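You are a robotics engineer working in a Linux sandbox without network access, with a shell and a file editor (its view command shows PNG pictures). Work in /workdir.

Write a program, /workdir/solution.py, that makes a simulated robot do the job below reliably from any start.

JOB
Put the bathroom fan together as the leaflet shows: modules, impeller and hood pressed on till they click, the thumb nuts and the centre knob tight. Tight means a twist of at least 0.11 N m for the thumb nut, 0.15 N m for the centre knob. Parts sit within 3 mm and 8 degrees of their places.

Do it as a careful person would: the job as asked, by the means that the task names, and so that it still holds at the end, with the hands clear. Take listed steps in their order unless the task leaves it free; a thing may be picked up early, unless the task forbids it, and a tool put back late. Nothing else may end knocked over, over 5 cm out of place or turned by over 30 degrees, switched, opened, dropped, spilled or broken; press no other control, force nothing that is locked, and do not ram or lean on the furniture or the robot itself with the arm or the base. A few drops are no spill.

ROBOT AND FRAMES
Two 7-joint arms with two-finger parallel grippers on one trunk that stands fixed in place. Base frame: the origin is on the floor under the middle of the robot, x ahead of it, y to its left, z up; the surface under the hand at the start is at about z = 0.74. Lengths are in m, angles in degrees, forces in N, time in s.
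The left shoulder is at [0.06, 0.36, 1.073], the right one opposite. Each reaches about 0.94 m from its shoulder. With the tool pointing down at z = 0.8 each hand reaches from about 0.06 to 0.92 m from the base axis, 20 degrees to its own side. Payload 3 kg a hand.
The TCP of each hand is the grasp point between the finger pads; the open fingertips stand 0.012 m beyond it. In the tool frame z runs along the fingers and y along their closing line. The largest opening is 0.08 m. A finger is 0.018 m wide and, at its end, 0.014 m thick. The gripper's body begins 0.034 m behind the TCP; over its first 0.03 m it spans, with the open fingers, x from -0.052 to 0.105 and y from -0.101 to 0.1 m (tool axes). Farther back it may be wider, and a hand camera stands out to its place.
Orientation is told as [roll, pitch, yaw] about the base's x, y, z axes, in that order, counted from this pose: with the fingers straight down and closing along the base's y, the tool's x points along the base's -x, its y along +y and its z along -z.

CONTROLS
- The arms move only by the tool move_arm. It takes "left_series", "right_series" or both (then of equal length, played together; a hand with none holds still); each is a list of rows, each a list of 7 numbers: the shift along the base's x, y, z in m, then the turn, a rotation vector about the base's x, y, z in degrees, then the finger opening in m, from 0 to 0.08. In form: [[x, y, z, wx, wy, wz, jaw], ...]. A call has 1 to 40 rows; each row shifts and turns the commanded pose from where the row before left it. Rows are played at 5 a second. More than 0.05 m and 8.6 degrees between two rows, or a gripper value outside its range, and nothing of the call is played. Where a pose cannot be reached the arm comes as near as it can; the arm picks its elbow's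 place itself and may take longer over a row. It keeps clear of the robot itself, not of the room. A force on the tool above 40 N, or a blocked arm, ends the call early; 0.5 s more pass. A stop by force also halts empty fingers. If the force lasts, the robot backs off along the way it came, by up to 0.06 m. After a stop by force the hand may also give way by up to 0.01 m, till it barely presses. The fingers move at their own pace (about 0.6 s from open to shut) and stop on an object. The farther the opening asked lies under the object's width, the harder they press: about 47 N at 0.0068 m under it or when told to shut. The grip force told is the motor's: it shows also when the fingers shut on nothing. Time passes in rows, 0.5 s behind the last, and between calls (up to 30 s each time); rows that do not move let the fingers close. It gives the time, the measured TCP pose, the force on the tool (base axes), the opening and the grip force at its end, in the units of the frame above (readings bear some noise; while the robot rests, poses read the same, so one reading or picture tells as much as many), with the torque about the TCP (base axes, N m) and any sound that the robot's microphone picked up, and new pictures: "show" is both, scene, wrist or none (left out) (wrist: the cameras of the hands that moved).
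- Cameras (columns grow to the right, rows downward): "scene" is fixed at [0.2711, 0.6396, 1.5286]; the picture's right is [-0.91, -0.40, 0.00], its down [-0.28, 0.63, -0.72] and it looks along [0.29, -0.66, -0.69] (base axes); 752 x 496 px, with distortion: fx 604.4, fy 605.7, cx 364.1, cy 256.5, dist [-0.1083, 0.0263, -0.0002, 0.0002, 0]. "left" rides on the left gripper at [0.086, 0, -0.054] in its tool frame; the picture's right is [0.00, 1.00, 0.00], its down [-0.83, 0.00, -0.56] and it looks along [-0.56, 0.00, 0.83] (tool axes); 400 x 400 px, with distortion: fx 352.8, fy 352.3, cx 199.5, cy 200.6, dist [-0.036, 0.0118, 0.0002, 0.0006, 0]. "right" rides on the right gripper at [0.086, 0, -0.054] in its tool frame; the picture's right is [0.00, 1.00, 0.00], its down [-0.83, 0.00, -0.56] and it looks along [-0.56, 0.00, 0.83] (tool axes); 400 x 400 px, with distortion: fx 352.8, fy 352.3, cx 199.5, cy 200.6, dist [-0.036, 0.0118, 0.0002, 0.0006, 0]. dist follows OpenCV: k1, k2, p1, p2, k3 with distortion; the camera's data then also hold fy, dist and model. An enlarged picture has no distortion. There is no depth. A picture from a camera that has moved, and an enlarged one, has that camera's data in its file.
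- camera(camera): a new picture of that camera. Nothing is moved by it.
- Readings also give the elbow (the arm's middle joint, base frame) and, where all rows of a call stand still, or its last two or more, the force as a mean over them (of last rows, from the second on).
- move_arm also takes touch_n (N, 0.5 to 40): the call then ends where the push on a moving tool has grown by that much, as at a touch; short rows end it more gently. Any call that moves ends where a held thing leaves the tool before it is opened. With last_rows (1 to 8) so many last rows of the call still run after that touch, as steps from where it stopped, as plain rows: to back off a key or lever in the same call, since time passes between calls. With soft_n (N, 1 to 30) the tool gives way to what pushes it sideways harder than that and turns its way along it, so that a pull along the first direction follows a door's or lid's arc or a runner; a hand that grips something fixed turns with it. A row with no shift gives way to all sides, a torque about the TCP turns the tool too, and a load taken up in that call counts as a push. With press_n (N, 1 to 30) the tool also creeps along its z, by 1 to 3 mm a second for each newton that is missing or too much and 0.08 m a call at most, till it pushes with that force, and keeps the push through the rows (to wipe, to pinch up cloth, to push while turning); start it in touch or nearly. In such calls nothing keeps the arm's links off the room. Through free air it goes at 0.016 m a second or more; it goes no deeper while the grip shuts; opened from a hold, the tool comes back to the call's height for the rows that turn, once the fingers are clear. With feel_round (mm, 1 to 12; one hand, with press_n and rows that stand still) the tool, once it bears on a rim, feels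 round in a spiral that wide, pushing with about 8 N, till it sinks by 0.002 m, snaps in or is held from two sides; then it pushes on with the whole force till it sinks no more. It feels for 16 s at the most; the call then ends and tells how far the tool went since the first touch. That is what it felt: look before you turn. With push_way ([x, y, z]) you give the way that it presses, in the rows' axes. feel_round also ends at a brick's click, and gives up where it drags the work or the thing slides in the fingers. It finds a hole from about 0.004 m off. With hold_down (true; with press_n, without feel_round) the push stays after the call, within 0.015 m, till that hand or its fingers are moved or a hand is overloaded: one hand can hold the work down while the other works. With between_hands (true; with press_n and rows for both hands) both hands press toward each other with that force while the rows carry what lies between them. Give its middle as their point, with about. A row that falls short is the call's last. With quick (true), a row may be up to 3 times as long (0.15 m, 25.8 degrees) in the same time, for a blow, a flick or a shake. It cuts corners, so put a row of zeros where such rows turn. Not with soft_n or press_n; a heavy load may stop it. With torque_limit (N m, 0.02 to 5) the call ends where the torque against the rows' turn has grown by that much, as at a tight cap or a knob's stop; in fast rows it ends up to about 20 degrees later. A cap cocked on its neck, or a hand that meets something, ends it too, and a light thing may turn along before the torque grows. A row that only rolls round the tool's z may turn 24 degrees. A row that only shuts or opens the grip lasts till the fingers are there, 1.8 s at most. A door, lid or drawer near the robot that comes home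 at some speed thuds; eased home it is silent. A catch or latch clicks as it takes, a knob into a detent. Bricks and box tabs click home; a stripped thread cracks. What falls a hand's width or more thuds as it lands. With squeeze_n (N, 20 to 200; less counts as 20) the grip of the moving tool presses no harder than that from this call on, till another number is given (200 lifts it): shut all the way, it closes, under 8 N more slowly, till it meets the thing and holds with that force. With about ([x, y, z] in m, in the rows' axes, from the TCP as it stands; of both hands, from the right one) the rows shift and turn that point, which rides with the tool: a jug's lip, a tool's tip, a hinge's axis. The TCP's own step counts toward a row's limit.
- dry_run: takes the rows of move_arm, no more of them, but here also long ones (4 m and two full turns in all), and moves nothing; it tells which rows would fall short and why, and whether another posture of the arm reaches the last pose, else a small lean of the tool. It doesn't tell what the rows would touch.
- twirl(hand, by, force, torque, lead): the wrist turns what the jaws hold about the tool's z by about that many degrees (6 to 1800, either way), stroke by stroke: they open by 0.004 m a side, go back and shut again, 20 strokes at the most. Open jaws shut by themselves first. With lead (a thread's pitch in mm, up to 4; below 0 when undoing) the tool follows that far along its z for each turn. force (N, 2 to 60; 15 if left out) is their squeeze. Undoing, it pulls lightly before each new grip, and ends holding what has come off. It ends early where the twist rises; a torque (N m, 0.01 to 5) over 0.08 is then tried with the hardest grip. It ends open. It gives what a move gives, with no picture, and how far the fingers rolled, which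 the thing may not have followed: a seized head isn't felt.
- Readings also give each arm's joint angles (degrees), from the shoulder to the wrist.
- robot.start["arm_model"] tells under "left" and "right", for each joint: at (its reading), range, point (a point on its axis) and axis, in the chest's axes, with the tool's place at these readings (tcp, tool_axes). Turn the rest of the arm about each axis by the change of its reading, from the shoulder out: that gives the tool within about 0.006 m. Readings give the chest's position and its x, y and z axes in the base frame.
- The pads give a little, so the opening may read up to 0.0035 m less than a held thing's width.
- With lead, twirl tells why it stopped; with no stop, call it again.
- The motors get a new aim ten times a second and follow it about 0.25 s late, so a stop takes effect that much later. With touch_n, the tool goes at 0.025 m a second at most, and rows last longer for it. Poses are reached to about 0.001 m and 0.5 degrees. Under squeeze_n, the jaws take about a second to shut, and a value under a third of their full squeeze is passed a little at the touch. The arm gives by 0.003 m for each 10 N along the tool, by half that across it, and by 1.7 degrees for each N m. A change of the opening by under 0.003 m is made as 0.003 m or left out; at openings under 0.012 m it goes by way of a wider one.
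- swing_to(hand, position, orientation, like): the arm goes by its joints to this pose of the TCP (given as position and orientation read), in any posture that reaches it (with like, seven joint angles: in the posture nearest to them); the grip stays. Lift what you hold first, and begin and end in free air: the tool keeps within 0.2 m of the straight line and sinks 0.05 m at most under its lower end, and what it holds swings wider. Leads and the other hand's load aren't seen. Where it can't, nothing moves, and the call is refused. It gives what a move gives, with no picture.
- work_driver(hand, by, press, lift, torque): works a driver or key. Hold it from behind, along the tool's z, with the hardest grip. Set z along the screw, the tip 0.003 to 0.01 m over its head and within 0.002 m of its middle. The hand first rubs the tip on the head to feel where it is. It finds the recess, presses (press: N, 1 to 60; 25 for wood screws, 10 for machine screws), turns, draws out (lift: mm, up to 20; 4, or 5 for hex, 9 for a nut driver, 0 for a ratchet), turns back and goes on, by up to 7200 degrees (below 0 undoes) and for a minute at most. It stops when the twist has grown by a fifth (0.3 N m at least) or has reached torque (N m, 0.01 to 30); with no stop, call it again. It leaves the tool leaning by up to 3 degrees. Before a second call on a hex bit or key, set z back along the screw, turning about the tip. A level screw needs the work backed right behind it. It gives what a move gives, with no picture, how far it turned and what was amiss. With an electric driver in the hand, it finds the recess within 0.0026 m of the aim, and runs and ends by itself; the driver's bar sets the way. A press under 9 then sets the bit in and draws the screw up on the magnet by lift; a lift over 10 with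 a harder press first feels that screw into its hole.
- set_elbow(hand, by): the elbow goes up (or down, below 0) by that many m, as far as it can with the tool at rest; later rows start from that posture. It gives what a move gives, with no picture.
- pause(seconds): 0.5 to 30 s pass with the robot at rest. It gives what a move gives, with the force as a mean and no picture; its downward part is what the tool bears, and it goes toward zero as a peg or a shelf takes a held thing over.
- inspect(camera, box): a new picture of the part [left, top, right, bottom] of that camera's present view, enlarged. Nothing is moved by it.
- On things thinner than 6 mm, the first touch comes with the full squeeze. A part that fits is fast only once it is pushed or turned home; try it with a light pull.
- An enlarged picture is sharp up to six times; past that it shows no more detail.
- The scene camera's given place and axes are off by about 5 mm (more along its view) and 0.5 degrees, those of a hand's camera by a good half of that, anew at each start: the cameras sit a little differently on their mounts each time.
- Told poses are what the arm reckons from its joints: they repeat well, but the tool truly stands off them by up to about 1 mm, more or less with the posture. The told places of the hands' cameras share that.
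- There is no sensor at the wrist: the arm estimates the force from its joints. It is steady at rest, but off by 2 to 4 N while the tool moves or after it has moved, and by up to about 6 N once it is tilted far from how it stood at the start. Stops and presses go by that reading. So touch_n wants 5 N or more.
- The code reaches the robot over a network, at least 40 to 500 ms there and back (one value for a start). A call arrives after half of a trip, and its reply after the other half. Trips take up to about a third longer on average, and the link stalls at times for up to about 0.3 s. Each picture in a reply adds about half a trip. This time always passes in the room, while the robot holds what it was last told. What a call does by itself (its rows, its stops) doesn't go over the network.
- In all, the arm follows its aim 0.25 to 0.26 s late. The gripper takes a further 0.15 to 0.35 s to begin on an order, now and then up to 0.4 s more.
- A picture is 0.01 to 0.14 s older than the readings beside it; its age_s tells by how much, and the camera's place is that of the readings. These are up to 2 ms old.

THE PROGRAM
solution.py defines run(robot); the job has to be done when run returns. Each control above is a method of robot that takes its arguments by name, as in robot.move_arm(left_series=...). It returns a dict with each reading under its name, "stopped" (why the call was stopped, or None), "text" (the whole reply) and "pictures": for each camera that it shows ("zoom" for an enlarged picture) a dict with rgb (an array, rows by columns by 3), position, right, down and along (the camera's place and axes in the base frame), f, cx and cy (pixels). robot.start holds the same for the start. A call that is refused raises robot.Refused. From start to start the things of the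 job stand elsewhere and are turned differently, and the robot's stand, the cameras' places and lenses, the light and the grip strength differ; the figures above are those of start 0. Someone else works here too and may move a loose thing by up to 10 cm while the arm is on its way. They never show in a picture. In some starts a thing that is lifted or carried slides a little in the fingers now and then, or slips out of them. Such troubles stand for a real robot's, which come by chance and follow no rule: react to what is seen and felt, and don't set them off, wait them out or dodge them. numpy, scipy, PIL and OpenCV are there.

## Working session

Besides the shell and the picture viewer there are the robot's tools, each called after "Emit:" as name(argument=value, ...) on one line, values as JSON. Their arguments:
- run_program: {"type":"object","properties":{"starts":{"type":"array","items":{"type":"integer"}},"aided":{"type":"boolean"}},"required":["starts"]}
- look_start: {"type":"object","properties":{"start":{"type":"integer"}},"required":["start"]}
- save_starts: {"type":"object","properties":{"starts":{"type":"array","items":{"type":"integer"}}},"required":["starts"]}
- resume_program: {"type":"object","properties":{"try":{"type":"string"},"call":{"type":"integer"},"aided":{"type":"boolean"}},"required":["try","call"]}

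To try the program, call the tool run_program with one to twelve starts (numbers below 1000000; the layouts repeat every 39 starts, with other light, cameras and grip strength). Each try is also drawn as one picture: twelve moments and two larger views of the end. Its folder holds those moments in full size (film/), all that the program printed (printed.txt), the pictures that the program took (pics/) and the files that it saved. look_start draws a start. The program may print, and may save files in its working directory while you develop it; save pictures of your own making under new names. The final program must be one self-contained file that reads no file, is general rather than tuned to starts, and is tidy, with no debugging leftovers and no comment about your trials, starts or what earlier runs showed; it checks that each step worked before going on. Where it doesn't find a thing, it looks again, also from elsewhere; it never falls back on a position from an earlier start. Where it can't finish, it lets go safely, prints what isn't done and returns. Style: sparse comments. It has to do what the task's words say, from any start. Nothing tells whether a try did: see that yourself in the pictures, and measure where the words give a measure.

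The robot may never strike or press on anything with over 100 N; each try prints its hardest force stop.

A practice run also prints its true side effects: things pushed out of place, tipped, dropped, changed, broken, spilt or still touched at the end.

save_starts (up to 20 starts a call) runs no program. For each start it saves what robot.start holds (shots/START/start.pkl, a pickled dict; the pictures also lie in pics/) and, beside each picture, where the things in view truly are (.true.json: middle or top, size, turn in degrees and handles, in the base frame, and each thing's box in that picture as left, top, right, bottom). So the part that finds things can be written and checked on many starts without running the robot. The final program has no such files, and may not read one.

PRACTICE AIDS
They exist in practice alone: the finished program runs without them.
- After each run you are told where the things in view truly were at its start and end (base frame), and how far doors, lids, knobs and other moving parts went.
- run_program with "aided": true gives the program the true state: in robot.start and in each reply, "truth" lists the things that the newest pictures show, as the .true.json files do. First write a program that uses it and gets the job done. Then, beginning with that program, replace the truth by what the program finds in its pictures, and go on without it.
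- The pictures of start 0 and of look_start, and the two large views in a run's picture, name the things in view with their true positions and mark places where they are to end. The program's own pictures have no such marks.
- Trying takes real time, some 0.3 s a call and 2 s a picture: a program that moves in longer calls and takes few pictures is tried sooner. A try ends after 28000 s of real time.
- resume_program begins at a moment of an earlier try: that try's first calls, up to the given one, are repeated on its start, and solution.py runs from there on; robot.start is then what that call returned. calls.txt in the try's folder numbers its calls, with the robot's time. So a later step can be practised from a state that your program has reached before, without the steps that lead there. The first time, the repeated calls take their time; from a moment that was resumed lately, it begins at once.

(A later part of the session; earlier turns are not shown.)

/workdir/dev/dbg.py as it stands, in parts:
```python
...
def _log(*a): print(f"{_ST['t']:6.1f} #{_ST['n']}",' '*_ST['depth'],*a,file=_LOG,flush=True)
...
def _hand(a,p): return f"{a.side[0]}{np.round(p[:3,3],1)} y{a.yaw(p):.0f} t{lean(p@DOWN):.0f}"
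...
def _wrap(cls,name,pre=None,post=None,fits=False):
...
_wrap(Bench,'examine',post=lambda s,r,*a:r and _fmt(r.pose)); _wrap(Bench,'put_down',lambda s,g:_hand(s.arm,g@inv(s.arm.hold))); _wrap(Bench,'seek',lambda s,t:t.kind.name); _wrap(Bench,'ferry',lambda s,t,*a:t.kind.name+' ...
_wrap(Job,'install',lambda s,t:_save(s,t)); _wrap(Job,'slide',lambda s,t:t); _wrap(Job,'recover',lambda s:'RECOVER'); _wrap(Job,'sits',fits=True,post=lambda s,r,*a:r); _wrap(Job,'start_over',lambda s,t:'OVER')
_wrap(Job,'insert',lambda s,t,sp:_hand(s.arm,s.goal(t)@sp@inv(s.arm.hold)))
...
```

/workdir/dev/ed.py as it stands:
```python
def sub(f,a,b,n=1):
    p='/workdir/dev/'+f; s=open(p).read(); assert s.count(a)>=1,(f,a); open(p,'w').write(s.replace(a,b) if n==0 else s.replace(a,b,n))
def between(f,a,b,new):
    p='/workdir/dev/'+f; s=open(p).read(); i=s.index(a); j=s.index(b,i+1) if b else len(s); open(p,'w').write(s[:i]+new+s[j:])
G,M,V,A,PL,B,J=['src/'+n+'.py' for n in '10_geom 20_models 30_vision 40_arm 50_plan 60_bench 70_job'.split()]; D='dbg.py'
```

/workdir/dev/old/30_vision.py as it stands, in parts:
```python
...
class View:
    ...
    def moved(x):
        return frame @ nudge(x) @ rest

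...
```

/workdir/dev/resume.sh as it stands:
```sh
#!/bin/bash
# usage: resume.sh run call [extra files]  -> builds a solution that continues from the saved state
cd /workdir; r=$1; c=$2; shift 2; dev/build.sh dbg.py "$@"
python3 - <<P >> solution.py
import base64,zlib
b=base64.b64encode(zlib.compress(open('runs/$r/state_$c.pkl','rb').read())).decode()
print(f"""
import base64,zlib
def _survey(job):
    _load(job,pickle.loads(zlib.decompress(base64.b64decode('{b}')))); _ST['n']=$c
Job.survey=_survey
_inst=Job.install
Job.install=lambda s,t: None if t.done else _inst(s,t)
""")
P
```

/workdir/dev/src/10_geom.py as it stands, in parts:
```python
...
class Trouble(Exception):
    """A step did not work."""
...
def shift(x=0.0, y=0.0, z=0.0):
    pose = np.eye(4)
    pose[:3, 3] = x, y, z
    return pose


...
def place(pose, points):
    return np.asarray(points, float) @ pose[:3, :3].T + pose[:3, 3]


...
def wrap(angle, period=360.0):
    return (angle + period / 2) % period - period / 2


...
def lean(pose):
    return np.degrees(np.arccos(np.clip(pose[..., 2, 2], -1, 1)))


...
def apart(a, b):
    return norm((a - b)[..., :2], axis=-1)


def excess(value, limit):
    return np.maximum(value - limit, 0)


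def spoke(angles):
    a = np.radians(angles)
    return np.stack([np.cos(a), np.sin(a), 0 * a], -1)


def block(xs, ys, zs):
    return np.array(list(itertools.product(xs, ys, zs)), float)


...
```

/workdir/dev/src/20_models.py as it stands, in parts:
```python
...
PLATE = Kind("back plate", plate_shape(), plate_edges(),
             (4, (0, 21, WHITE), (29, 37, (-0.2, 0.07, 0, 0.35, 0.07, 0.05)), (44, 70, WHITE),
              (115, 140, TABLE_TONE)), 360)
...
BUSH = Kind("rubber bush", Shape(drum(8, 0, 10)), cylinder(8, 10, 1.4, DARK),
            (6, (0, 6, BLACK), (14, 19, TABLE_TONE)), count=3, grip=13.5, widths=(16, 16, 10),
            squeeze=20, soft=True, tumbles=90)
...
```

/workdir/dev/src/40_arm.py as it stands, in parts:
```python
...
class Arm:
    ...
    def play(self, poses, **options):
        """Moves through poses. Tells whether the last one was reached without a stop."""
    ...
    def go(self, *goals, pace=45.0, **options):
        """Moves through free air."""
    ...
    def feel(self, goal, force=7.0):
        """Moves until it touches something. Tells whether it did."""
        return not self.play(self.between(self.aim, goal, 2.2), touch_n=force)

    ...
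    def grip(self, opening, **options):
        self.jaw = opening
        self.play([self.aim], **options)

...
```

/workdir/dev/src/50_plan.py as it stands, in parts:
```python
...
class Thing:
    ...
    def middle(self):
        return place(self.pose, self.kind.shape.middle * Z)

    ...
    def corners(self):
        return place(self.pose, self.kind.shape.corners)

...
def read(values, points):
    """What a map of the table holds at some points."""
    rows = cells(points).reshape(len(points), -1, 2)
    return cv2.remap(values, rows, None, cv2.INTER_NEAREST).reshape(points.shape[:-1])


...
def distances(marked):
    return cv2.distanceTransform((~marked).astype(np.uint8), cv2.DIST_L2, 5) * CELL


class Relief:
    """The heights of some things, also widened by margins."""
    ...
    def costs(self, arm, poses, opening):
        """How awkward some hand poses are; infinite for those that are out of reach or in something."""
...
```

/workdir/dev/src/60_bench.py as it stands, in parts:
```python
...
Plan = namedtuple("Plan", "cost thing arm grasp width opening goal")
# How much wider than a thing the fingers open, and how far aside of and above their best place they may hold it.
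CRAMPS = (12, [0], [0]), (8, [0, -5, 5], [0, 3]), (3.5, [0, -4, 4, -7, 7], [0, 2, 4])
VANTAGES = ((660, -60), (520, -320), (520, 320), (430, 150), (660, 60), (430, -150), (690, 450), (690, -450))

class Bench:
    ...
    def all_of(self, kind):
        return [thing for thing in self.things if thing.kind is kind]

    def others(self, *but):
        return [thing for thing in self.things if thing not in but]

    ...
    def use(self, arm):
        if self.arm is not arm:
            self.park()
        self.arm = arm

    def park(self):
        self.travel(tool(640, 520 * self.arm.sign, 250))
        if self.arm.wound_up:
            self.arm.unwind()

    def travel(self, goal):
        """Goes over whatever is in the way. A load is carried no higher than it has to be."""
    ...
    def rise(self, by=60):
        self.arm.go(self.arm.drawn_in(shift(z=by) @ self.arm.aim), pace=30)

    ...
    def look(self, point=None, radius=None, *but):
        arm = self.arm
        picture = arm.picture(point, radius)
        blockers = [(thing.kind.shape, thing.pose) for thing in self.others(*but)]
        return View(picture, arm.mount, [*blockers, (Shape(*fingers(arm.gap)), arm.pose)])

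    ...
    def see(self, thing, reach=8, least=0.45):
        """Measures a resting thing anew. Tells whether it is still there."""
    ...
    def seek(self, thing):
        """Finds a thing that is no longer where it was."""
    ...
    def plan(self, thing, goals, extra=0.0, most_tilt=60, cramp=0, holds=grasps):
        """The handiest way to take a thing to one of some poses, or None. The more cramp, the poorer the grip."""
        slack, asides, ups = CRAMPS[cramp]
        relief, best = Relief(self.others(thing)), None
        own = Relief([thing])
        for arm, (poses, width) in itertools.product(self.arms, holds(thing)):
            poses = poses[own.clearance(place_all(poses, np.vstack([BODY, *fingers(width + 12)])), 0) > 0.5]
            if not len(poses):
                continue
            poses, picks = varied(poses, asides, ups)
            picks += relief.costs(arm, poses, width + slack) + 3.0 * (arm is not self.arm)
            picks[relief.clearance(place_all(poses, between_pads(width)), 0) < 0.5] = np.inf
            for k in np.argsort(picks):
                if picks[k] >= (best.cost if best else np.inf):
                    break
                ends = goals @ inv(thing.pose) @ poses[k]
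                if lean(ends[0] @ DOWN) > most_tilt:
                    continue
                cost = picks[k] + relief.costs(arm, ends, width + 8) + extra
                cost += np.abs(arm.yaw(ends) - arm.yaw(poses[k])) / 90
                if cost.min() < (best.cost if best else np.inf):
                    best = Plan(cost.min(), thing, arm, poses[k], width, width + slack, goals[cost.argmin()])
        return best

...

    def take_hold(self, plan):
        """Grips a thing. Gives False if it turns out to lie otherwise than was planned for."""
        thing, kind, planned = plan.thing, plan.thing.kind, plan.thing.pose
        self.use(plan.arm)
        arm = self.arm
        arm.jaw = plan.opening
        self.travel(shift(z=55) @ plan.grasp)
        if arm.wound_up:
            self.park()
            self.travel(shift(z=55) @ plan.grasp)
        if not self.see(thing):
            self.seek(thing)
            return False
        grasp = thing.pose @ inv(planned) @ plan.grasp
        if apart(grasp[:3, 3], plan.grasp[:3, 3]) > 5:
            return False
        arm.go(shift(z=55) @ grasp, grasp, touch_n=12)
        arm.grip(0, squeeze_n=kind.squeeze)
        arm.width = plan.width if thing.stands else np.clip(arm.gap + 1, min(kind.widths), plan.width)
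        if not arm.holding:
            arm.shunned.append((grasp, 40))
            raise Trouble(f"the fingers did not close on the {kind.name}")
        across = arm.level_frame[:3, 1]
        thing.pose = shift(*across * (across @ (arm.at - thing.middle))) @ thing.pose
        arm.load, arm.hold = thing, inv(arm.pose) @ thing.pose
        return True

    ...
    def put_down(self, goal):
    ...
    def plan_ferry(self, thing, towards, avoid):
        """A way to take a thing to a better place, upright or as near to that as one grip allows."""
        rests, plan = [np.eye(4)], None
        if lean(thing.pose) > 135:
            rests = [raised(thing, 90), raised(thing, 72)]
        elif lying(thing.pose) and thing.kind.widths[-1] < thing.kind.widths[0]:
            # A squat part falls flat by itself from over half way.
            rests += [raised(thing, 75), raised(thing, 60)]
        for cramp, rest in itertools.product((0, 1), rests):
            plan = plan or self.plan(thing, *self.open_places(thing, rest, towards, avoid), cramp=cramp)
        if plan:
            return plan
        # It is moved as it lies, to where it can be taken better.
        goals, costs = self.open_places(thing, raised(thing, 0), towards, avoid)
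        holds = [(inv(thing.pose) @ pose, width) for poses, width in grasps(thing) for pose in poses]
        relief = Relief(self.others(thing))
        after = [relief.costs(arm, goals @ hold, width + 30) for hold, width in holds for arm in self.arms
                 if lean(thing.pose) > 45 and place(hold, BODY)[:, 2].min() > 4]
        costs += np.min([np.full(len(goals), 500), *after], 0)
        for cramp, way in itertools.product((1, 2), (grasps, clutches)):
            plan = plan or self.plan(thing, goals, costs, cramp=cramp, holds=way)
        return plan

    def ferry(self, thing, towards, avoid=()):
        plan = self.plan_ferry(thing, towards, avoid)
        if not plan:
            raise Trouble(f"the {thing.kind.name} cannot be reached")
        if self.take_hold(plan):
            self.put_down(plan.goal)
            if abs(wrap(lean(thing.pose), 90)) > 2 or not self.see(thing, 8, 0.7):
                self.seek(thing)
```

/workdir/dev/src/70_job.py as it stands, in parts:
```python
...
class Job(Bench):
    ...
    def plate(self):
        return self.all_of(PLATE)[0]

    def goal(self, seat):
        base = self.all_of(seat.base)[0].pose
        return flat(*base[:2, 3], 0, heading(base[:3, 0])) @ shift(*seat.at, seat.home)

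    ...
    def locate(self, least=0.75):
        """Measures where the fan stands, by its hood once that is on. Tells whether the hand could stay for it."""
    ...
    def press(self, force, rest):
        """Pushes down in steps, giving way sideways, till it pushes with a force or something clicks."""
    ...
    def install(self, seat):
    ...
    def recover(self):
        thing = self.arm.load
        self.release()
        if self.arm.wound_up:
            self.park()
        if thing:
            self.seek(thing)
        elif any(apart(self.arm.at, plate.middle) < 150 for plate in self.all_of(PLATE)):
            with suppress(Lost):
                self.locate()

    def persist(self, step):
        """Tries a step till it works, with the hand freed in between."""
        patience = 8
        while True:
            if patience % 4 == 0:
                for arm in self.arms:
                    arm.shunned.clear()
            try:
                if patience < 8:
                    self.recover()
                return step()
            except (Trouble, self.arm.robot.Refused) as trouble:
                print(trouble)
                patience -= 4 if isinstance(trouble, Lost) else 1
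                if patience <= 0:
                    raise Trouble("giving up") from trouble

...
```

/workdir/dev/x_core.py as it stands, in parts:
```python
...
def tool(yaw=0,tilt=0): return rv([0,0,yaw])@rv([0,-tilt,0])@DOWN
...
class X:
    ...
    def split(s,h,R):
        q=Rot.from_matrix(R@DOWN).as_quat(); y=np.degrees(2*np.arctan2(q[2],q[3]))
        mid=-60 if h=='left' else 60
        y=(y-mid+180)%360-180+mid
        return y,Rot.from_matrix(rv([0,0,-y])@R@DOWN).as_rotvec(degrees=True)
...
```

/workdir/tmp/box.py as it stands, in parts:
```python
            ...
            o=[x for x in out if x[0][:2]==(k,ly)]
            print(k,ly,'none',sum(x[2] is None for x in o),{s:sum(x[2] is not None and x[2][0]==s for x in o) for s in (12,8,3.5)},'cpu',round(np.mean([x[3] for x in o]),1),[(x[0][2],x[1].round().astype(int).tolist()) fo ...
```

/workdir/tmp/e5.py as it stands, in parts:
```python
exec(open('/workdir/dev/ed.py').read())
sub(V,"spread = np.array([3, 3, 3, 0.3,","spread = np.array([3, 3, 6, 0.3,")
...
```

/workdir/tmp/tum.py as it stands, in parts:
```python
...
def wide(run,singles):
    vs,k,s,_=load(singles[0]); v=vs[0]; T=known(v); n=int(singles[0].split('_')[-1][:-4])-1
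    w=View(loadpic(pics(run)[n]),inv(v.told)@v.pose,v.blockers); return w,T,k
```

```bash
cd /workdir; python3 - <<'E'
exec(open('/workdir/dev/ed.py').read())
between(B,'    def take_hold(self, plan):','        arm.grip(0, squeeze_n=kind.squeeze)','''    def hover(self, plan):
        """Goes over a thing for a last look. Gives the planned grasp, corrected, or None if the thing has moved."""
        thing, planned = plan.thing, plan.thing.pose
        self.use(plan.arm)
        self.arm.jaw = plan.opening
        self.travel(shift(z=55) @ plan.grasp)
        if self.arm.wound_up:
            self.park()
            self.travel(shift(z=55) @ plan.grasp)
        if not self.see(thing):
            return self.seek(thing)
        grasp = thing.pose @ inv(planned) @ plan.grasp
        return grasp if apart(grasp[:3, 3], plan.grasp[:3, 3]) < 5 else None

    def take_hold(self, plan):
        """Grips a thing. Gives False if it turns out to lie otherwise than was planned for."""
        arm, thing, kind, grasp = plan.arm, plan.thing, plan.thing.kind, self.hover(plan)
        if grasp is None:
            return False
        arm.go(shift(z=55) @ grasp, grasp, touch_n=12)
''')
between(B,'    def ferry(self, thing, towards, avoid=()):',None,'''    def plan_drag(self, thing):
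        """The handiest way to drag a boxed-in thing, under the shut fingertips, to where it has more room."""
        relief, low, top = Relief(self.others(thing)), thing.corners[:, 2].min(), thing.corners[:, 2].max()
        steps = np.vstack([far * spoke(range(0, 360, 15)) for far in (12, 24, 36)])
        tracks = thing.middle + steps[:, None] * np.linspace(0, 1, 10)[:, None]
        room = read(distances(relief.wide[0] > low + 3), tracks)
        lack = norm(steps, axis=1) / 4 + 4 * excess(26, room[:, -1])
        lack += 20 * excess(min(room[0, 0], thing.kind.shape.radius) - 1, room.min(1))
        poses = np.array([tool(*thing.middle[:2], top + 12, yaw) @ shift(x, y)
                          for yaw, x, y in block(range(0, 360, 15), (0, -5, 5), (0, -10, 10))])
        plans = []
        for arm, k in itertools.product(self.arms, np.argsort(lack)[:8]):
            cost = lack[k] + np.max([relief.costs(arm, shift(*steps[k] * part) @ poses, 0) for part in (0, 0.5, 1)], 0)
            plans.append(Plan(cost.min(), thing, arm, poses[cost.argmin()], 0, 0, shift(*steps[k])))
        return min(plans, key=lambda plan: plan.cost)

    def drag(self, thing):
        plan = self.plan_drag(thing)
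        if np.isinf(plan.cost):
            raise Trouble(f"the {thing.kind.name} cannot be reached")
        arm, grasp = plan.arm, self.hover(plan)
        if grasp is not None:
            arm.go(shift(z=55) @ grasp, shift(z=8) @ grasp, touch_n=12)
            rest, arm.clicked = arm.force, False
            arm.feel(shift(z=-4) @ grasp, 5)
            self.press(DRAG, rest)
            arm.play(arm.between(arm.aim, plan.goal @ arm.aim, 4))
            thing.pose = plan.goal @ thing.pose
            raise Trouble(f"the {thing.kind.name} was boxed in")

    def ferry(self, thing, towards, avoid=()):
        plan = self.plan_ferry(thing, towards, avoid)
        if not plan:
            self.drag(thing)
        elif self.take_hold(plan):
            self.put_down(plan.goal)
            if abs(wrap(lean(thing.pose), 90)) > 2 or not self.see(thing, 8, 0.7):
                self.seek(thing)
''')
sub(D,"_wrap(Job,'install'","_wrap(Bench,'plan_drag',post=lambda s,p,t:f'{_hand(p.arm,p.grasp)} step {p.goal[:2,3]} cost {p.cost:.0f}')\n_wrap(Job,'install'")
E
cat > dev/t28.py <<'E'

DRAG=5
def _assemble(s):
    s.persist(s.survey)
    t=min((t for t in s.all_of(BUSH) if not t.mounted),key=lambda t:apart(t.middle,s.plate.middle))
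    global DRAG
    for DRAG in (4,7,4,7):
        s.locate(); a=place(inv(s.plate.pose),t.middle); p=s.plate.middle
        try: s.drag(t)
        except Trouble as e: print(e)
        _log('force',s.arm.force); s.rise(); s.locate(); b=place(inv(s.plate.pose),t.middle)
        if not s.see(t,14):
            s.seek(t); t=min((t for t in s.all_of(BUSH) if not t.mounted),key=lambda t:apart(t.middle,s.plate.middle))
        print(DRAG,'from',a,'meant',b,'is',place(inv(s.plate.pose),t.middle),lean(t.pose),'plate moved',s.plate.middle-p)
Job.assemble=_assemble
E
dev/resume.sh 057_start1037 166 t28.py
```

```text
(no output)
```

Emit:
resume_program(try="057_start1037", call=166, aided=true)

```text
start 1037: the program ran to its end; ended at 408 s after 146 calls; force stops 0; side effects: none; picture: runs/058_start1037/film.png
truly, at the start (base frame, m): fan back plate middle [0.55, 0.013, 0.758], turned -91.0 degrees; rubber bush middle [0.594, 0.189, 0.745], turned 48.0 degrees; rubber bush middle [0.677, 0.038, 0.745], turned 179.0 degrees; rubber bush middle [0.666, 0.178, 0.745], turned 143.0 degrees; fan motor middle [0.452, 0.48, 0.769], turned 38.0 degrees; capacitor middle [0.717, 0.098, 0.757], turned -114.0 degrees; filter mat middle [0.68, -0.421, 0.748], turned 69.0 degrees; front disc middle [0.428, -0.205, 0.748], turned -144.0 degrees; thumb nut middle [0.457, 0.327, 0.746], turned 76.0 degrees; thumb nut middle [0.424, 0.224, 0.746], turned -8.0 degrees; thumb nut middle [0.514, 0.32, 0.746], turned 170.0 degrees; impeller middle [0.629, 0.362, 0.753], turned -60.0 degrees; timer module middle [0.406, 0.146, 0.751], turned -84.0 degrees; humidity module middle [0.536, 0.194, 0.751], turned 4.0 degrees; fan hood middle [0.66, -0.212,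 0.801], turned -92.0 degrees; centre knob middle [0.434, -0.34, 0.749], turned 50.0 degrees
truly, at the end (base frame, m): fan back plate middle [0.535, 0.014, 0.758], turned -92.0 degrees; rubber bush middle [0.558, 0.08, 0.749], turned 57.0 degrees; rubber bush middle [0.509, 0.063, 0.755], turned 173.0 degrees; rubber bush middle [0.59, 0.012, 0.755], turned 156.0 degrees; fan motor middle [0.452, 0.48, 0.769], turned 38.0 degrees; capacitor middle [0.717, 0.098, 0.757], turned -114.0 degrees; filter mat middle [0.68, -0.421, 0.748], turned 69.0 degrees; front disc middle [0.428, -0.205, 0.748], turned -144.0 degrees; thumb nut middle [0.457, 0.327, 0.746], turned 76.0 degrees; thumb nut middle [0.424, 0.224, 0.746], turned -8.0 degrees; thumb nut middle [0.514, 0.32, 0.746], turned 170.0 degrees; impeller middle [0.629, 0.362, 0.753], turned -60.0 degrees; timer module middle [0.406, 0.146, 0.751], turned -84.0 degrees; humidity module middle [0.536, 0.194, 0.751], turned 4.0 degrees; fan hood middle [0.66, -0.212, 0.801], turned -92.0 degrees; centre knob middle [0.434, -0.34, 0.749], turned 50.0 degrees
the rubber bush was boxed in
4 from [-69.5  22.9   8.9] meant [-46.4  16.5   8.9] is [-68.8  22.4   9.1] 0.7304870647308419 plate moved [-0.2  0.2  0. ]
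the rubber bush was boxed in
7 from [-68.8  22.4   9.1] meant [-46.   16.2   9.1] is [-68.7  21.6   9.6] 0.9641027401009983 plate moved [ -3.6 -17.7   0. ]
the rubber bush was boxed in
4 from [-68.7  21.6   9.6] meant [-57.6  18.2   9.6] is [-68.   21.2   9.6] 0.9641027401009983 plate moved [-1.  -3.2  0. ]
the rubber bush was boxed in
7 from [-68.   21.2   9.6] meant [-56.2  18.9   9.6] is [-68.   20.6   9.6] 0.9641027401009983 plate moved [-1.2 -8.6  0. ]
not done: rubber bush, motor, thumb nut, thumb nut, thumb nut, humidity module, timer module, capacitor, impeller, hood, filter mat, front disc, centre knob
```

```bash
cd /workdir; grep -v "tumble" runs/058_start1037/log.txt | grep -vE "identify|see back|rummage" | cut -c1-150 | head -50; grep -rn "friction" dev/*.md dev/notes* 2>/dev/null | head
```

```text
   0.0 #167  locate True J[ 28  18  -1 130   1  32  27]
   0.0 #167  plan_drag l[556.4 105.8  26. ] y-75 t0 step [ -6.2 -23.2] cost 18
 224.7 #169  see rubber bush 0.94/48 [564.4 113.4   3.9] y-55 l1 err[ 0.3  0.4 -0.1] tilt0
 229.3 #171  feel True off[0.1 0.4] z 26.0 part 0.0 F[-1.4  2.5  1.2] gap 0.0
 229.3 #171  press z 26.0 part 0.0 F[-2.8  1.4  2.2] gap 0.0 False
 231.3 #172  force [-1.   1.7 -1.1]
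 232.2 #174  locate True J[ 18  26  11 124  -9  30 -39]
 232.2 #175  see rubber bush 0.21/56 [550.8  75.    3.9] y-55 l1 err[-13.3 -37.1  -0.1] tilt0
 232.2 #175  seek rubber bush
 256.1 #200    examine None
 269.9 #206    examine None
 282.2 #212    examine None
 310.4 #237    examine None
 325.4 #243    examine [564.1 112.7   4.1] y-64 l1
 325.4 #244  locate True J[ 58  21 -29 129  18  34  15]
 325.4 #244  plan_drag l[555.9 104.7  26.2] y-75 t0 step [ -6.2 -23.2] cost 18
 332.1 #246  see rubber bush 0.96/46 [564.1 112.6   4.1] y-64 l1 err[0.1 0.6 0.1] tilt0
 336.8 #248  feel True off[0.4 0.1] z 25.7 part 0.0 F[ 1.  -0.1  2. ] gap 0.0
 339.2 #251  press z 25.3 part 0.0 F[-0.2 -0.5  5.4] gap 0.0 False
 341.1 #252  force [2.1 4.7 8.1]
 345.4 #257  locate False J[ 40  -6 -16 134  -2  51 -50]
 345.4 #258  see rubber bush 0.16/56 [546.8  63.3   4.1] y-65 l1 err[-13.3 -29.7   0.1] tilt0
 345.4 #258  seek rubber bush
 371.7 #284    examine [561.   93.9   4.6] y-121 l1
 371.7 #285  locate True J[ 63  23 -33 128  22  35  14]
 371.7 #285  plan_drag l[561.4  88.9  26.7] y-90 t0 step [ -3.1 -11.6] cost 3
 378.6 #287  see rubber bush 0.96/45 [560.9  94.5   4.6] y-121 l1 err[0.9 1.5 0.6] tilt0
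 383.4 #289  feel True off[0.6 0.4] z 26.2 part 0.0 F[0.1 1.6 1.5] gap 0.0
 384.2 #290  press z 26.0 part 0.0 F[-0.4  1.1  3.2] gap 0.0 False
 385.6 #291  force [0.  1.7 5.5]
 386.6 #293  locate True J[ 42  27 -12 122  10  31 -68]
 386.6 #294  see rubber bush 0.82/56 [560.2  90.1   4.6] y-121 l1 err[0.1 1.1 0.6] tilt0
 386.6 #295  locate True J[ 42  27 -12 122  10  31 -68]
 386.6 #295  plan_drag l[559.9  84.8  26.7] y-90 t0 step [ -3.1 -11.6] cost 3
 389.0 #297  see rubber bush 0.88/51 [560.4  89.5   4.6] y-121 l1 err[0.4 0.6 0.6] tilt0
 393.7 #299  feel True off[-0.1 -0.2] z 26.0 part 0.0 F[0.4 0.7 1. ] gap 0.0
 395.3 #301  press z 25.7 part 0.0 F[-0.4 -0.4  5.3] gap 0.0 False
 396.7 #302  force [1.3 2.5 7. ]
 400.9 #306  locate False J[ 42  -4 -15 133  -2  51 -47]
 400.9 #307  see rubber bush 0.91/56 [558.8  80.9   4.6] y-121 l1 err[0.7 0.9 0.6] tilt0
 407.8 #310  pictures 94 cpu 47.426460122
```

```bash
cd /workdir; python3 - <<'E'
exec(open('/workdir/dev/ed.py').read())
between(B,'# How much wider than a thing','VANTAGES','''# How much wider than a thing the fingers open, how much of their safety margin is given up,
# and how far aside of and above their best place they may hold it.
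CRAMPS = ((12, 0, [0], [0]), (8, 0, [0, -5, 5], [0, 3]), (3.5, 0, [0, -4, 4, -7, 7], [0, 2, 4]),
          (2.5, 5, [0, -2, 2, -4, 4, -7, 7], [0, 2, 4]))
''')
sub(B,'slack, asides, ups = CRAMPS','slack, risk, asides, ups = CRAMPS')
sub(B,'relief.costs(arm, poses, width + slack) +','relief.costs(arm, poses, width + slack - risk) +')
sub(B,'itertools.product((1, 2), (grasps, clutches))','itertools.product((1, 2, 3), (grasps, clutches))')
E
sed -i 's/for s in (12,8,3.5)/for s in (12,8,3.5,2.5)/' tmp/box.py
timeout 570 python3 tmp/box.py src 40 "rubber bush" "thumb nut" capacitor "timer module" | sed 's/np.int64//g'
```

```text
rubber bush 0 none 3 {12: 29, 8: 4, 3.5: 1, 2.5: 3} cpu 0.7 [(31, [-69, 28]), (36, [-16, 63]), (37, [26, -69])]
rubber bush 1 none 3 {12: (3), 8: (30), 3.5: (1), 2.5: (3)} cpu 0.8 [(35, [-7, 70]), (36, [-16, 63]), (37, [26, -69])]
thumb nut 0 none 4 {12: (19), 8: (11), 3.5: (3), 2.5: (3)} cpu 0.6 [(13, [-29, -68]), (23, [25, 57]), (31, [-69, 28]), (37, [26, -69])]
thumb nut 1 none 4 {12: (0), 8: (31), 3.5: (3), 2.5: (2)} cpu 0.8 [(10, [55, -12]), (13, [-29, -68]), (23, [25, 57]), (37, [26, -69])]
capacitor 0 none 0 {12: 40, 8: 0, 3.5: 0, 2.5: 0} cpu 0.6 []
capacitor 1 none 12 {12: (0), 8: (11), 3.5: (5), 2.5: (11)} cpu 0.6 [(4, [33, -66]), (6, [-27, 29]), (7, [56, 22]), (10, [-27, 29]), (12, [71, -50]), (13, [-29, 27]), (21, [-53, 23]), (31, [-29, 20]), (33, [56, 21]), (34, [27, 20]), (37, [55, -62]), (38, [-58, -68])]
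timer module 0 none 0 {12: (21), 8: (15), 3.5: (3), 2.5: (1)} cpu 0.4 []
timer module 1 none 10 {12: (0), 8: (16), 3.5: (10), 2.5: (4)} cpu 0.5 [(5, [39, 28]), (7, [56, 22]), (19, [52, -57]), (20, [56, 23]), (25, [46, -61]), (26, [50, 8]), (31, [59, 26]), (33, [56, 21]), (37, [55, -62]), (38, [53, 3])]
```

```bash
cd /workdir; cat > tmp/drops.py <<'E'
import glob,re,numpy as np,collections
n=0; C=collections.Counter()
for f in sorted(glob.glob('/workdir/runs/0[3-5]*/log.txt')):
    L=open(f).read().split('\n')
    if any('TEST' in l for l in L) or not any('calibrate' in l for l in L) or not any('======== motor' in l or '======== rubber' in l for l in L): continue
    n+=1; P=None; pend=None
    for l in L:
        if m:=re.search(r'see back plate (?:0.[7-9]|1.0)\S+ \[(.*?)\] y(\S+)',l): P=np.array(m[1].split(),float); a=np.radians(float(m[2]))
        if m:=re.search(r'======== (.*)',l): kind=m[1]
        if '!! install' in l and ('left the tool' in l or 'slipped out' in l): pend=kind
        if pend and (m:=re.search(r'examine \[(.*?)\] y\S+ l(\d+)',l)):
            p=np.array(m[1].split(),float); d=p-P; q=np.array([d[0]*np.cos(a)+d[1]*np.sin(a),-d[0]*np.sin(a)+d[1]*np.cos(a)])
            on=np.abs(q).max()<88; C[pend,bool(on)]+=1
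            if on: print(f.split('/')[3],pend,q.round(),p[2],'lean',m[2])
            pend=None
print(n,sorted(C.items()))
E
python3 tmp/drops.py
```

```text
057_start1037 rubber bush [-70.  22.] 3.9 lean 1
057_start1043 rubber bush [ 35. -47.] 4.1 lean 0
77 [(('capacitor', False), 1), (('centre knob', False), 1), (('filter mat', False), 3), (('front disc', False), 3), (('humidity module', False), 1), (('motor', False), 1), (('rubber bush', True), 2), (('thumb nut', False), 3), (('timer module', False), 1)]
```

```bash
cd /workdir; python3 - <<'E'
exec(open('/workdir/dev/ed.py').read())
old=open('dev/old/src_057b/60_bench.py').read()
between(B,'    def hover(self, plan):','        arm.grip(0, squeeze_n=kind.squeeze)',old[old.index('    def take_hold(self, plan):'):old.index('        arm.grip(0, squeeze_n=kind.squeeze)')])
between(B,'    def plan_drag(self, thing):',None,old[old.index('    def ferry(self, thing'):])
s=open('dev/dbg.py').read(); i=s.index("_wrap(Bench,'plan_drag'"); j=s.index('\n',i); open('dev/dbg.py','w').write(s[:i]+s[j+1:])
between(J,'        if thing:\n            self.seek(thing)\n        elif any','    def persist','''        if any(apart(self.arm.at, plate.middle) < 150 for plate in self.all_of(PLATE)):
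            with suppress(Lost):
                self.locate()
        if thing:
            self.seek(thing)

''')
E
cat > dev/t29.py <<'E'

def _assemble(s):
    s.persist(s.survey)
    seat=next(t for t in s.seats if not t.done)
    s.persist(lambda: s.install(seat))
Job.assemble=_assemble
E
diff -r dev/old/src_057b dev/src | head -150; dev/resume.sh 057_start1037 166 t29.py
```

```text
diff -r dev/old/src_057b/40_arm.py dev/src/40_arm.py
16a17,21
> def between_pads(width):
>     """The way that the fingertips take as they shut on something."""
>     return block((-8, 0, 8), np.outer(width / 2 + np.arange(-3, 6, 2), (1, -1)).ravel(), (0, 12))
> 
> 
diff -r dev/old/src_057b/50_plan.py dev/src/50_plan.py
115a116,127
> def varied(poses, asides, ups):
>     """Hand poses a little beside and above some others, as far as the pads still bite, and a cost for each."""
>     bites = poses[:, :3, 3] - np.outer(spoke(lean(poses @ DOWN)) @ (12, 9, 0) - 4.5, Z)
>     kept, costs = [], []
>     for x, z in itertools.product(asides, ups):
>         moved = shift(z=z) @ poses @ shift(x)
>         local = np.einsum("ni,nij->nj", bites - moved[:, :3, 3], moved[:, :3, :3])
>         kept.append(moved[(np.abs(local[:, 0]) < 9) & (local[:, 2] < 12)])
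>         costs += [abs(x) + z] * len(kept[-1])
>     return np.vstack(kept), np.array(costs, float)
> 
> 
diff -r dev/old/src_057b/60_bench.py dev/src/60_bench.py
5,6c5,8
< # How much wider than a thing the fingers open, and how far aside of and above their best place they may hold it.
< CRAMPS = (12, [0], [0]), (8, [0, -5, 5], [0, 3]), (3.5, [0, -4, 4, -7, 7], [0, 2.5, 5])
---
> # How much wider than a thing the fingers open, how much of their safety margin is given up,
> # and how far aside of and above their best place they may hold it.
> CRAMPS = ((12, 0, [0], [0]), (8, 0, [0, -5, 5], [0, 3]), (3.5, 0, [0, -4, 4, -7, 7], [0, 2, 4]),
>           (2.5, 5, [0, -2, 2, -4, 4, -7, 7], [0, 2, 4]))
104c106,107
<         best = max(fits, key=lambda found: found.support * found.seen / (found.seen + 10))
---
>         scores = [found.support * found.seen / (found.seen + 10) for found in fits]
>         best = fits[np.argmax(scores)]
107c110
<         return thing if free and best.support > (0.62 if kind.bulky else 0.5) and best.seen > kind.least_seen else None
---
>         return thing if free and max(scores) > (0.55 if kind.bulky else 0.44) and best.seen > kind.least_seen else None
161,163c164,167
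<                 behind = [flat(*plate.middle[:2] + (290, 0), 0, a) for a in range(-24, 25, 6)]
<                 rough = settle(view, LEAFLET, behind, 170).pose
<                 found = settle(view, LEAFLET, [rough @ shift(y=y) for y in range(-200, 201, 10)], 12, 3, 8)
---
>                 behind = [flat(*plate.middle[:2] + (290, 0), 0, a) for a in range(-21, 22, 3)]
>                 roughs = [snap(view, LEAFLET, [pose], 180, 20) for pose in behind]
>                 found = max((settle(view, LEAFLET, [rough @ shift(y=y) for y in range(-200, 201, 10)], 12, 3, 8)
>                              for rough in roughs), key=merit)
218c222
<         slack, asides, ups = CRAMPS[cramp]
---
>         slack, risk, asides, ups = CRAMPS[cramp]
225,228c229,231
<             shifts = list(itertools.product(asides, ups))
<             picks = np.repeat([abs(x) + z for x, z in shifts], len(poses)) + 3.0 * (arm is not self.arm)
<             poses = np.vstack([shift(z=z) @ poses @ shift(x) for x, z in shifts])
<             picks += relief.costs(arm, poses, width + slack)
---
>             poses, picks = varied(poses, asides, ups)
>             picks += relief.costs(arm, poses, width + slack - risk) + 3.0 * (arm is not self.arm)
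>             picks[relief.clearance(place_all(poses, between_pads(width)), 0) < 0.5] = np.inf
362c365
<         for cramp, way in itertools.product((1, 2), (grasps, clutches)):
---
>         for cramp, way in itertools.product((1, 2, 3), (grasps, clutches)):
diff -r dev/old/src_057b/70_job.py dev/src/70_job.py
326,328c326
<         if thing:
<             self.seek(thing)
<         elif any(apart(self.arm.at, plate.middle) < 150 for plate in self.all_of(PLATE)):
---
>         if any(apart(self.arm.at, plate.middle) < 150 for plate in self.all_of(PLATE)):
330a329,330
>         if thing:
>             self.seek(thing)
```

Emit:
resume_program(try="057_start1037", call=166, aided=true)

```text
start 1037: the program ran to its end; ended at 310 s after 67 calls; force stops 0; side effects: none; picture: runs/059_start1037/film.png
truly, at the start (base frame, m): fan back plate middle [0.55, 0.013, 0.758], turned -91.0 degrees; rubber bush middle [0.594, 0.189, 0.745], turned 48.0 degrees; rubber bush middle [0.677, 0.038, 0.745], turned 179.0 degrees; rubber bush middle [0.666, 0.178, 0.745], turned 143.0 degrees; fan motor middle [0.452, 0.48, 0.769], turned 38.0 degrees; capacitor middle [0.717, 0.098, 0.757], turned -114.0 degrees; filter mat middle [0.68, -0.421, 0.748], turned 69.0 degrees; front disc middle [0.428, -0.205, 0.748], turned -144.0 degrees; thumb nut middle [0.457, 0.327, 0.746], turned 76.0 degrees; thumb nut middle [0.424, 0.224, 0.746], turned -8.0 degrees; thumb nut middle [0.514, 0.32, 0.746], turned 170.0 degrees; impeller middle [0.629, 0.362, 0.753], turned -60.0 degrees; timer module middle [0.406, 0.146, 0.751], turned -84.0 degrees; humidity module middle [0.536, 0.194, 0.751], turned 4.0 degrees; fan hood middle [0.66, -0.212, 0.801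], turned -92.0 degrees; centre knob middle [0.434, -0.34, 0.749], turned 50.0 degrees
truly, at the end (base frame, m): fan back plate middle [0.541, 0.044, 0.758], turned -91.0 degrees; rubber bush middle [0.513, -0.003, 0.755], turned -38.0 degrees; rubber bush middle [0.515, 0.093, 0.755], turned 175.0 degrees; rubber bush middle [0.596, 0.044, 0.755], turned 157.0 degrees; fan motor middle [0.452, 0.48, 0.769], turned 38.0 degrees; capacitor middle [0.717, 0.098, 0.757], turned -114.0 degrees; filter mat middle [0.68, -0.421, 0.748], turned 69.0 degrees; front disc middle [0.428, -0.205, 0.748], turned -144.0 degrees; thumb nut middle [0.457, 0.327, 0.746], turned 76.0 degrees; thumb nut middle [0.424, 0.224, 0.746], turned -8.0 degrees; thumb nut middle [0.514, 0.32, 0.746], turned 170.0 degrees; impeller middle [0.629, 0.362, 0.753], turned -60.0 degrees; timer module middle [0.406, 0.146, 0.751], turned -84.0 degrees; humidity module middle [0.536, 0.194, 0.751], turned 4.0 degrees; fan hood middle [0.66, -0.212, 0.801], turned -92.0 degrees; centre knob middle [0.434, -0.34, 0.749], turned 50.0 degrees
the left hand was stopped: stopped in row 12 (left hand): the held thing left the tool; the commanded pose is now the measured one
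not done: motor, thumb nut, thumb nut, thumb nut, humidity module, timer module, capacitor, impeller, hood, filter mat, front disc, centre knob
```

```bash
cd /workdir; grep -v "tumble 1" runs/059_start1037/log.txt | cut -c1-170 | head -50
```

```text
   0.0 #166  install ======== rubber bush
   0.0 #166   ferry rubber bush [564.6 113.7   3.9] y-55 l1
   0.0 #166    take_hold rubber bush l[562.2 107.1  17.4] y-110 t0 cost 538
 225.8 #168     see rubber bush 0.93/43 [564.  113.8   3.9] y-55 l1 err[-0.1  0.8 -0.1] tilt0
 230.1 #170    take_hold True hold [ 6.8  0.  13.7] gap 12.9 J[ 12  36  13 122 -19  24 -70]
 230.1 #170    put_down l[377.7 -66.4  13.8] y-110 t0
 233.2 #171       > ['stopped in row 12 (left hand): the held thing left the tool; the commanded pose is now the measured one']
 233.2 #171     !! put_down the left hand was stopped: stopped in row 12 (left hand): the held thing left the tool; the commanded pose is now the measured one
 233.2 #171    !! ferry the left hand was stopped: stopped in row 12 (left hand): the held thing left the tool; the commanded pose is now the measured one
 233.2 #171   !! install the left hand was stopped: stopped in row 12 (left hand): the held thing left the tool; the commanded pose is now the measured one
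 233.2 #171  recover RECOVER
 235.4 #173   seek rubber bush
 237.8 #174    rummage rubber bush
 259.5 #197      tumble 3 rubber bush [432.3 -14.4   5. ] 1.00/176 [432.5 -14.2  -0. ] y-177 l3 err[ 0.3  0.9 -0. ] tilt0 3s
 259.5 #197     examine [432.3 -14.1   0. ] y-96 l0
 259.5 #197  install ======== rubber bush
 259.5 #197   take_hold rubber bush l[432.3 -14.1  13.5] y0 t0 cost 2
 265.1 #199    see rubber bush 0.98/56 [432.5 -14.    0. ] y-96 l0 err[0.5 1.  0. ] tilt0
 269.9 #201   take_hold True hold [ 0.2 -0.  13.7] gap 13.3 J[ 45  32   0 129   0  19  45]
 269.9 #201   insert l[513.1  -3.3  23.7] y-84 t0
 273.8 #203     see back plate 0.99/213 [540.8  44.7   0.1] y-91 l0 err[-0.2  0.7  0.6] tilt0
 273.8 #203    locate True J[ 22  31  16 120 -16  32 -35]
 273.8 #204    see_load rubber bush 0.97/34 [513.1  -3.2  56.6] y179 l1 err[ 0.1 -0.3 -0.4] tilt0
 273.8 #204    see_load True ERR bush prior[-0.2 -0.2  0. ] raw[-2.3 -0.2 -7.9] used[0.1 0.1 0.1] hold [-0.1  0.3 13.5] gap 12.9
 277.9 #206    feel True off[ 0.3 -0.5] z 49.4 part 35.9 F[1.1 0.2 0.3] gap 14.4
 279.6 #208     see back plate 0.98/213 [540.7  45.4   0.1] y-91 l0 err[-0.3  0.4  0.6] tilt0
 279.6 #208    locate True J[ 22  30  16 120 -16  31 -35]
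 279.6 #209    see_load rubber bush 0.85/48 [512.   -0.9  57.7] y179 l2 err[ 0.  -0.1 -0.3] tilt0
 279.6 #209    see_load True ERR bush prior[ 0.3  0.3 -0.4] raw[ 0.7  0.1 -5.1] used[ 0.5  0.3 -0.4] hold [-0.2  0.3 13.5] gap 15.2
 283.7 #211    feel True off[-0.1  0.3] z 50.1 part 36.6 F[0.4 1.3 0.4] gap 15.2
 285.3 #213     see back plate 0.98/216 [540.8  45.7   0.1] y-91 l0 err[-0.2  0.7  0.6] tilt0
 285.3 #213    locate True J[ 22  30  16 120 -16  31 -35]
 285.3 #214    see_load rubber bush 0.85/48 [512.    1.2  57. ] y179 l2 err[-0.   1.1 -0. ] tilt1
 285.3 #214    see_load True ERR bush prior[-0.1  0.2 -0.3] raw[-1.9 -0.  -7.6] used[-0.   0.2 -0.3] hold [-0.3  0.2 13.4] gap 15.2
 289.4 #216    feel True off[ 0.6 -0. ] z 50.2 part 36.8 F[-0.1  0.7  1.9] gap 15.2
 291.1 #218     see back plate 0.96/212 [541.3  45.1   0.1] y-91 l0 err[0.3 0.1 0.6] tilt0
 291.1 #218    locate True J[ 22  31  16 120 -16  31 -34]
 291.1 #219    see_load rubber bush 0.88/48 [511.4  -1.8  57.4] y179 l2 err[0.4 0.1 0.4] tilt1
 291.1 #219    see_load True ERR bush prior[0.4 0.1 0.1] raw[ 1.2  0.  -3.8] used[0.4 0.1 0.1] hold [-0.3  0.2 13.4] gap 15.2
 297.5 #221    feel True off[ 0.  -0.2] z 23.4 part 10.0 F[1.1 2.3 1.2] gap 15.2
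 299.1 #223    press z 23.3 part 9.9 F[-0.9  1.3  8.8] gap 15.2 False
 302.1 #227     see back plate 1.00/226 [541.5  45.4   0. ] y-91 l0 err[0.5 1.4 0.5] tilt0
 302.1 #227    locate True J[ 21  29  17 120 -16  32 -35]
 302.1 #228   sits rubber bush 0.98/52 [513.   -2.    9.9] y179 l0 err[ 0.   1.  -0.1] tilt0
 302.1 #228   sits True
 310.0 #231  pictures 34 cpu 16.103761822
```

```bash
cd /workdir; awk '{n=substr($2,2)+0; if(n>=150&&n<=300) print}' runs/057_start1043/log.txt | grep -E "see_load (True|False)|feel|take_hold|insert|see back|calibrate" | cut -c1-150 | head -70; grep calibrate runs/057_start1043/log.txt
```

```text
 300.3 #150    see_load True ERR bush prior[-0.8 -0.5  0.2] raw[ 0.1 -0.4 -4.8] used[-0.2 -0.4  0.5] hold [-0.6  0.1 13. ] gap 12.5
 305.8 #152    feel True off[-0.1 -0.9] z 49.1 part 36.1 F[ 1.6 -0.1  1.6] gap 12.5
 307.7 #154     see back plate 1.00/193 [534.6  18.1   0. ] y180 l0 err[0.6 0.1 0.5] tilt0
 307.7 #155    see_load True ERR bush prior[-0.3 -0.3 -0.3] raw[ 1.1 -0.3 -4.7] used[-0.  -0.3 -0.2] hold [-0.8  0.1 12.9] gap 12.5
 315.8 #157    feel True off[-0.1 -0.1] z 23.1 part 10.2 F[ 0.1 -0.3  1.8] gap 14.5
 321.5 #163     see back plate 1.00/192 [534.7  18.8   0. ] y180 l0 err[0.7 0.8 0.5] tilt0
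 321.5 #164   take_hold rubber bush l[582.  293.8  13.5] y-30 t0 cost 1
 333.3 #168   take_hold True hold [-0.1  0.  13.7] gap 13.2 J[-19  35  22 128 -34  23   1]
 333.3 #168   insert l[582.3  46.2  23.7] y-30 t0
 337.0 #170     see back plate 0.97/240 [534.7  18.4   0. ] y180 l0 err[0.7 0.4 0.5] tilt0
 337.0 #171    see_load True ERR bush prior[ 0.  -1.2  0. ] raw[-0.7 -1.3 -6.6] used[ 0.3 -1.   0.2] hold [-0.4  0.1 13.5] gap 12.5
 344.9 #173    feel True off[-0.3 -0.3] z 23.2 part 9.7 F[0.5 0.3 1.3] gap 14.5
 351.0 #179     see back plate 0.96/250 [534.6  18.9   0. ] y180 l0 err[ 0.6 -0.1  0.5] tilt0
 351.0 #180   take_hold rubber bush l[667.4 233.   13.5] y-50 t0 cost 1
 361.3 #184   take_hold True hold [-0.2 -0.  13.4] gap 13.5 J[-14  46  26 107 -34  34 -16]
 361.3 #184   insert l[486.9  46.6  23.4] y-35 t0
 365.1 #186     see back plate 0.99/214 [534.8  18.9   0. ] y180 l0 err[ 0.8 -0.1  0.5] tilt0
 365.1 #187    see_load True ERR bush prior[-1.1  0.6  0.2] raw[-1.1  0.6 -5.8] used[-0.6  0.7  0.4] hold [-0.6  0.1 13.2] gap 13.2
 370.5 #189    feel True off[ 0.4 -0.2] z 49.6 part 36.4 F[0.6 0.9 0.5] gap 13.2
 372.5 #191     see back plate 0.97/216 [534.8  18.7   0. ] y180 l0 err[ 0.8 -0.3  0.5] tilt0
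 372.5 #192    see_load True ERR bush prior[-1.   0.5 -0.1] raw[-1.   0.5 -6.1] used[-0.8  0.5 -0. ] hold [-0.8  0.1 13.1] gap 13.2
 377.9 #194    feel True off[-0.1  0.1] z 49.2 part 36.1 F[ 0.1 -0.5  0.8] gap 13.2
 379.9 #196     see back plate 0.99/214 [534.7  18.5   0. ] y180 l0 err[ 0.7 -0.5  0.5] tilt0
 379.9 #197    see_load True ERR bush prior[-0.3 -0.4 -0.4] raw[-0.3 -0.4 -6.4] used[-0.2 -0.4 -0.3] hold [-0.9  0.1 13. ] gap 13.2
 385.2 #199    feel True off[0.5 0.5] z 50.1 part 37.1 F[-0.3 -0.8  0.4] gap 13.2
 387.1 #201     see back plate 0.96/217 [534.7  18.8   0. ] y180 l0 err[ 0.7 -0.2  0.5] tilt0
 387.1 #202    see_load True ERR bush prior[0.2 0.1 0.2] raw[ 0.2  0.1 -5.8] used[0.3 0.1 0.2] hold [-1.   0.1 13. ] gap 13.2
 392.4 #204    feel True off[-0.1 -0.5] z 49.4 part 36.4 F[ 0.4 -0.3  2.2] gap 13.2
 394.4 #206     see back plate 1.00/210 [534.6  19.1   0. ] y180 l0 err[0.6 0.1 0.5] tilt0
 394.4 #207    see_load True ERR bush prior[ 0.2  0.6 -0.5] raw[ 0.3  0.7 -6.5] used[ 0.4  0.7 -0.5] hold [-1.   0.1 12.9] gap 13.2
 399.7 #209    feel True off[-0.7  0.1] z 50.0 part 37.1 F[-0.3 -0.5  2. ] gap 13.2
 401.6 #211     see back plate 0.98/214 [534.6  18.9   0. ] y180 l0 err[ 0.6 -0.1  0.5] tilt0
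 401.6 #212    see_load True ERR bush prior[-0.3  0.   0.4] raw[-0.3  0.  -5.7] used[-0.3  0.   0.3] hold [-1.   0.1 12.9] gap 13.2
 406.9 #214    feel True off[ 0.4 -0.1] z 49.3 part 36.4 F[0.4 0.  1.6] gap 12.9
 408.8 #216     see back plate 1.00/211 [534.7  19.    0. ] y180 l0 err[ 0.7 -0.   0.5] tilt0
 408.8 #217    see_load True ERR bush prior[-0.1 -0.  -0.3] raw[-0.1 -0.  -6.3] used[-0.1  0.  -0.3] hold [-1.   0.1 12.9] gap 12.9
 414.1 #219    feel True off[ 0.  -0.3] z 49.8 part 36.9 F[ 0.3 -0.2  0.8] gap 12.9
 416.1 #221     see back plate 0.98/214 [534.7  18.6   0. ] y180 l0 err[ 0.7 -0.4  0.5] tilt0
 416.1 #222    see_load True ERR bush prior[ 0.3 -0.3 -0.1] raw[ 0.3 -0.3 -6.1] used[ 0.3 -0.3 -0.1] hold [-1.1  0.1 12.9] gap 12.9
 421.3 #224    feel True off[-0.1  0.4] z 49.7 part 36.8 F[ 0.2 -0.3  1.3] gap 12.9
 423.2 #226     see back plate 1.00/209 [534.5  18.8   0. ] y180 l0 err[ 0.5 -0.2  0.5] tilt0
 423.2 #227    see_load True ERR bush prior[0.1 0.1 0.2] raw[ 0.1  0.1 -5.8] used[0.2 0.1 0.3] hold [-1.1  0.1 12.9] gap 12.9
 428.4 #229    feel True off[-0.  0.] z 49.6 part 36.7 F[0.2 1.  1.7] gap 12.9
 430.3 #231     see back plate 0.96/217 [534.7  18.9   0. ] y180 l0 err[ 0.7 -0.1  0.5] tilt0
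 430.3 #232    see_load True ERR bush prior[ 0.3 -0.1 -0.3] raw[ 0.4 -0.  -6.3] used[ 0.5 -0.1 -0.2] hold [-1.2  0.1 12.8] gap 12.9
 435.5 #234    feel True off[0.2 0.1] z 49.1 part 36.3 F[0.6 0.3 2.5] gap 12.9
 437.5 #236     see back plate 0.98/212 [534.9  18.9   0. ] y180 l0 err[ 0.9 -0.1  0.5] tilt0
 437.5 #237    see_load True ERR bush prior[-0.4  0.1 -0.2] raw[-0.4  0.1 -6.2] used[-0.3  0.1 -0.2] hold [-1.3  0.1 12.8] gap 12.9
 442.8 #239    feel True off[0.1 0.4] z 49.6 part 36.8 F[ 0.3 -0.8  1.7] gap 12.9
 444.7 #241     see back plate 1.00/211 [534.7  18.7   0. ] y180 l0 err[ 0.7 -0.3  0.5] tilt0
 444.7 #242    see_load True ERR bush prior[ 0.3  0.3 -0.7] raw[ 0.2  0.4 -6.8] used[ 0.3  0.4 -0.7] hold [-1.3  0.1 12.8] gap 12.9
 449.9 #244    feel True off[-0.4  0.1] z 49.4 part 36.6 F[ 1.4 -0.3  1.8] gap 12.9
 449.9 #244    !! insert the rubber bush does not go on
 454.4 #247    see_load True ERR bush prior[ 0.6 -0.6 -0.2] raw[ 0.2 -0.1 -6.2] used[ 0.2 -0.1 -0.2] hold [-1.3  0.1 12.8] gap 12.9
 457.8 #248    feel True off[ 0.8 -0.1] z 12.4 part -0.4 F[ 0.1  0.3 -0.2] gap 12.9
 495.7 #277   take_hold rubber bush l[570.3 191.6  13.5] y-50 t0 cost 1
 508.1 #281   take_hold True hold [ 0.3 -0.1 13.2] gap 13.2 J[ -5  36  20 126 -31  23 -10]
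 508.1 #281   insert l[487.4  46.2  23.2] y-32 t0
 510.7 #282    !! insert the left hand was stopped: stopped in row 10 (left hand): the held thing left the tool; the commanded pose is now the measure
 180.9 #82  calibrate left [-1.4 -2.3 -3.6] [0.0, -0.03, 0.03] [564.6  18.4   0. ] y-180 l0 err[0.6 0.4 0.5] tilt0
 204.7 #91  calibrate right [-1.  -1.4  0.8] [-0.09, -0.01, 0.02] [564.5  18.5   0. ] y180 l0 err[0.5 0.5 0.5] tilt0
```

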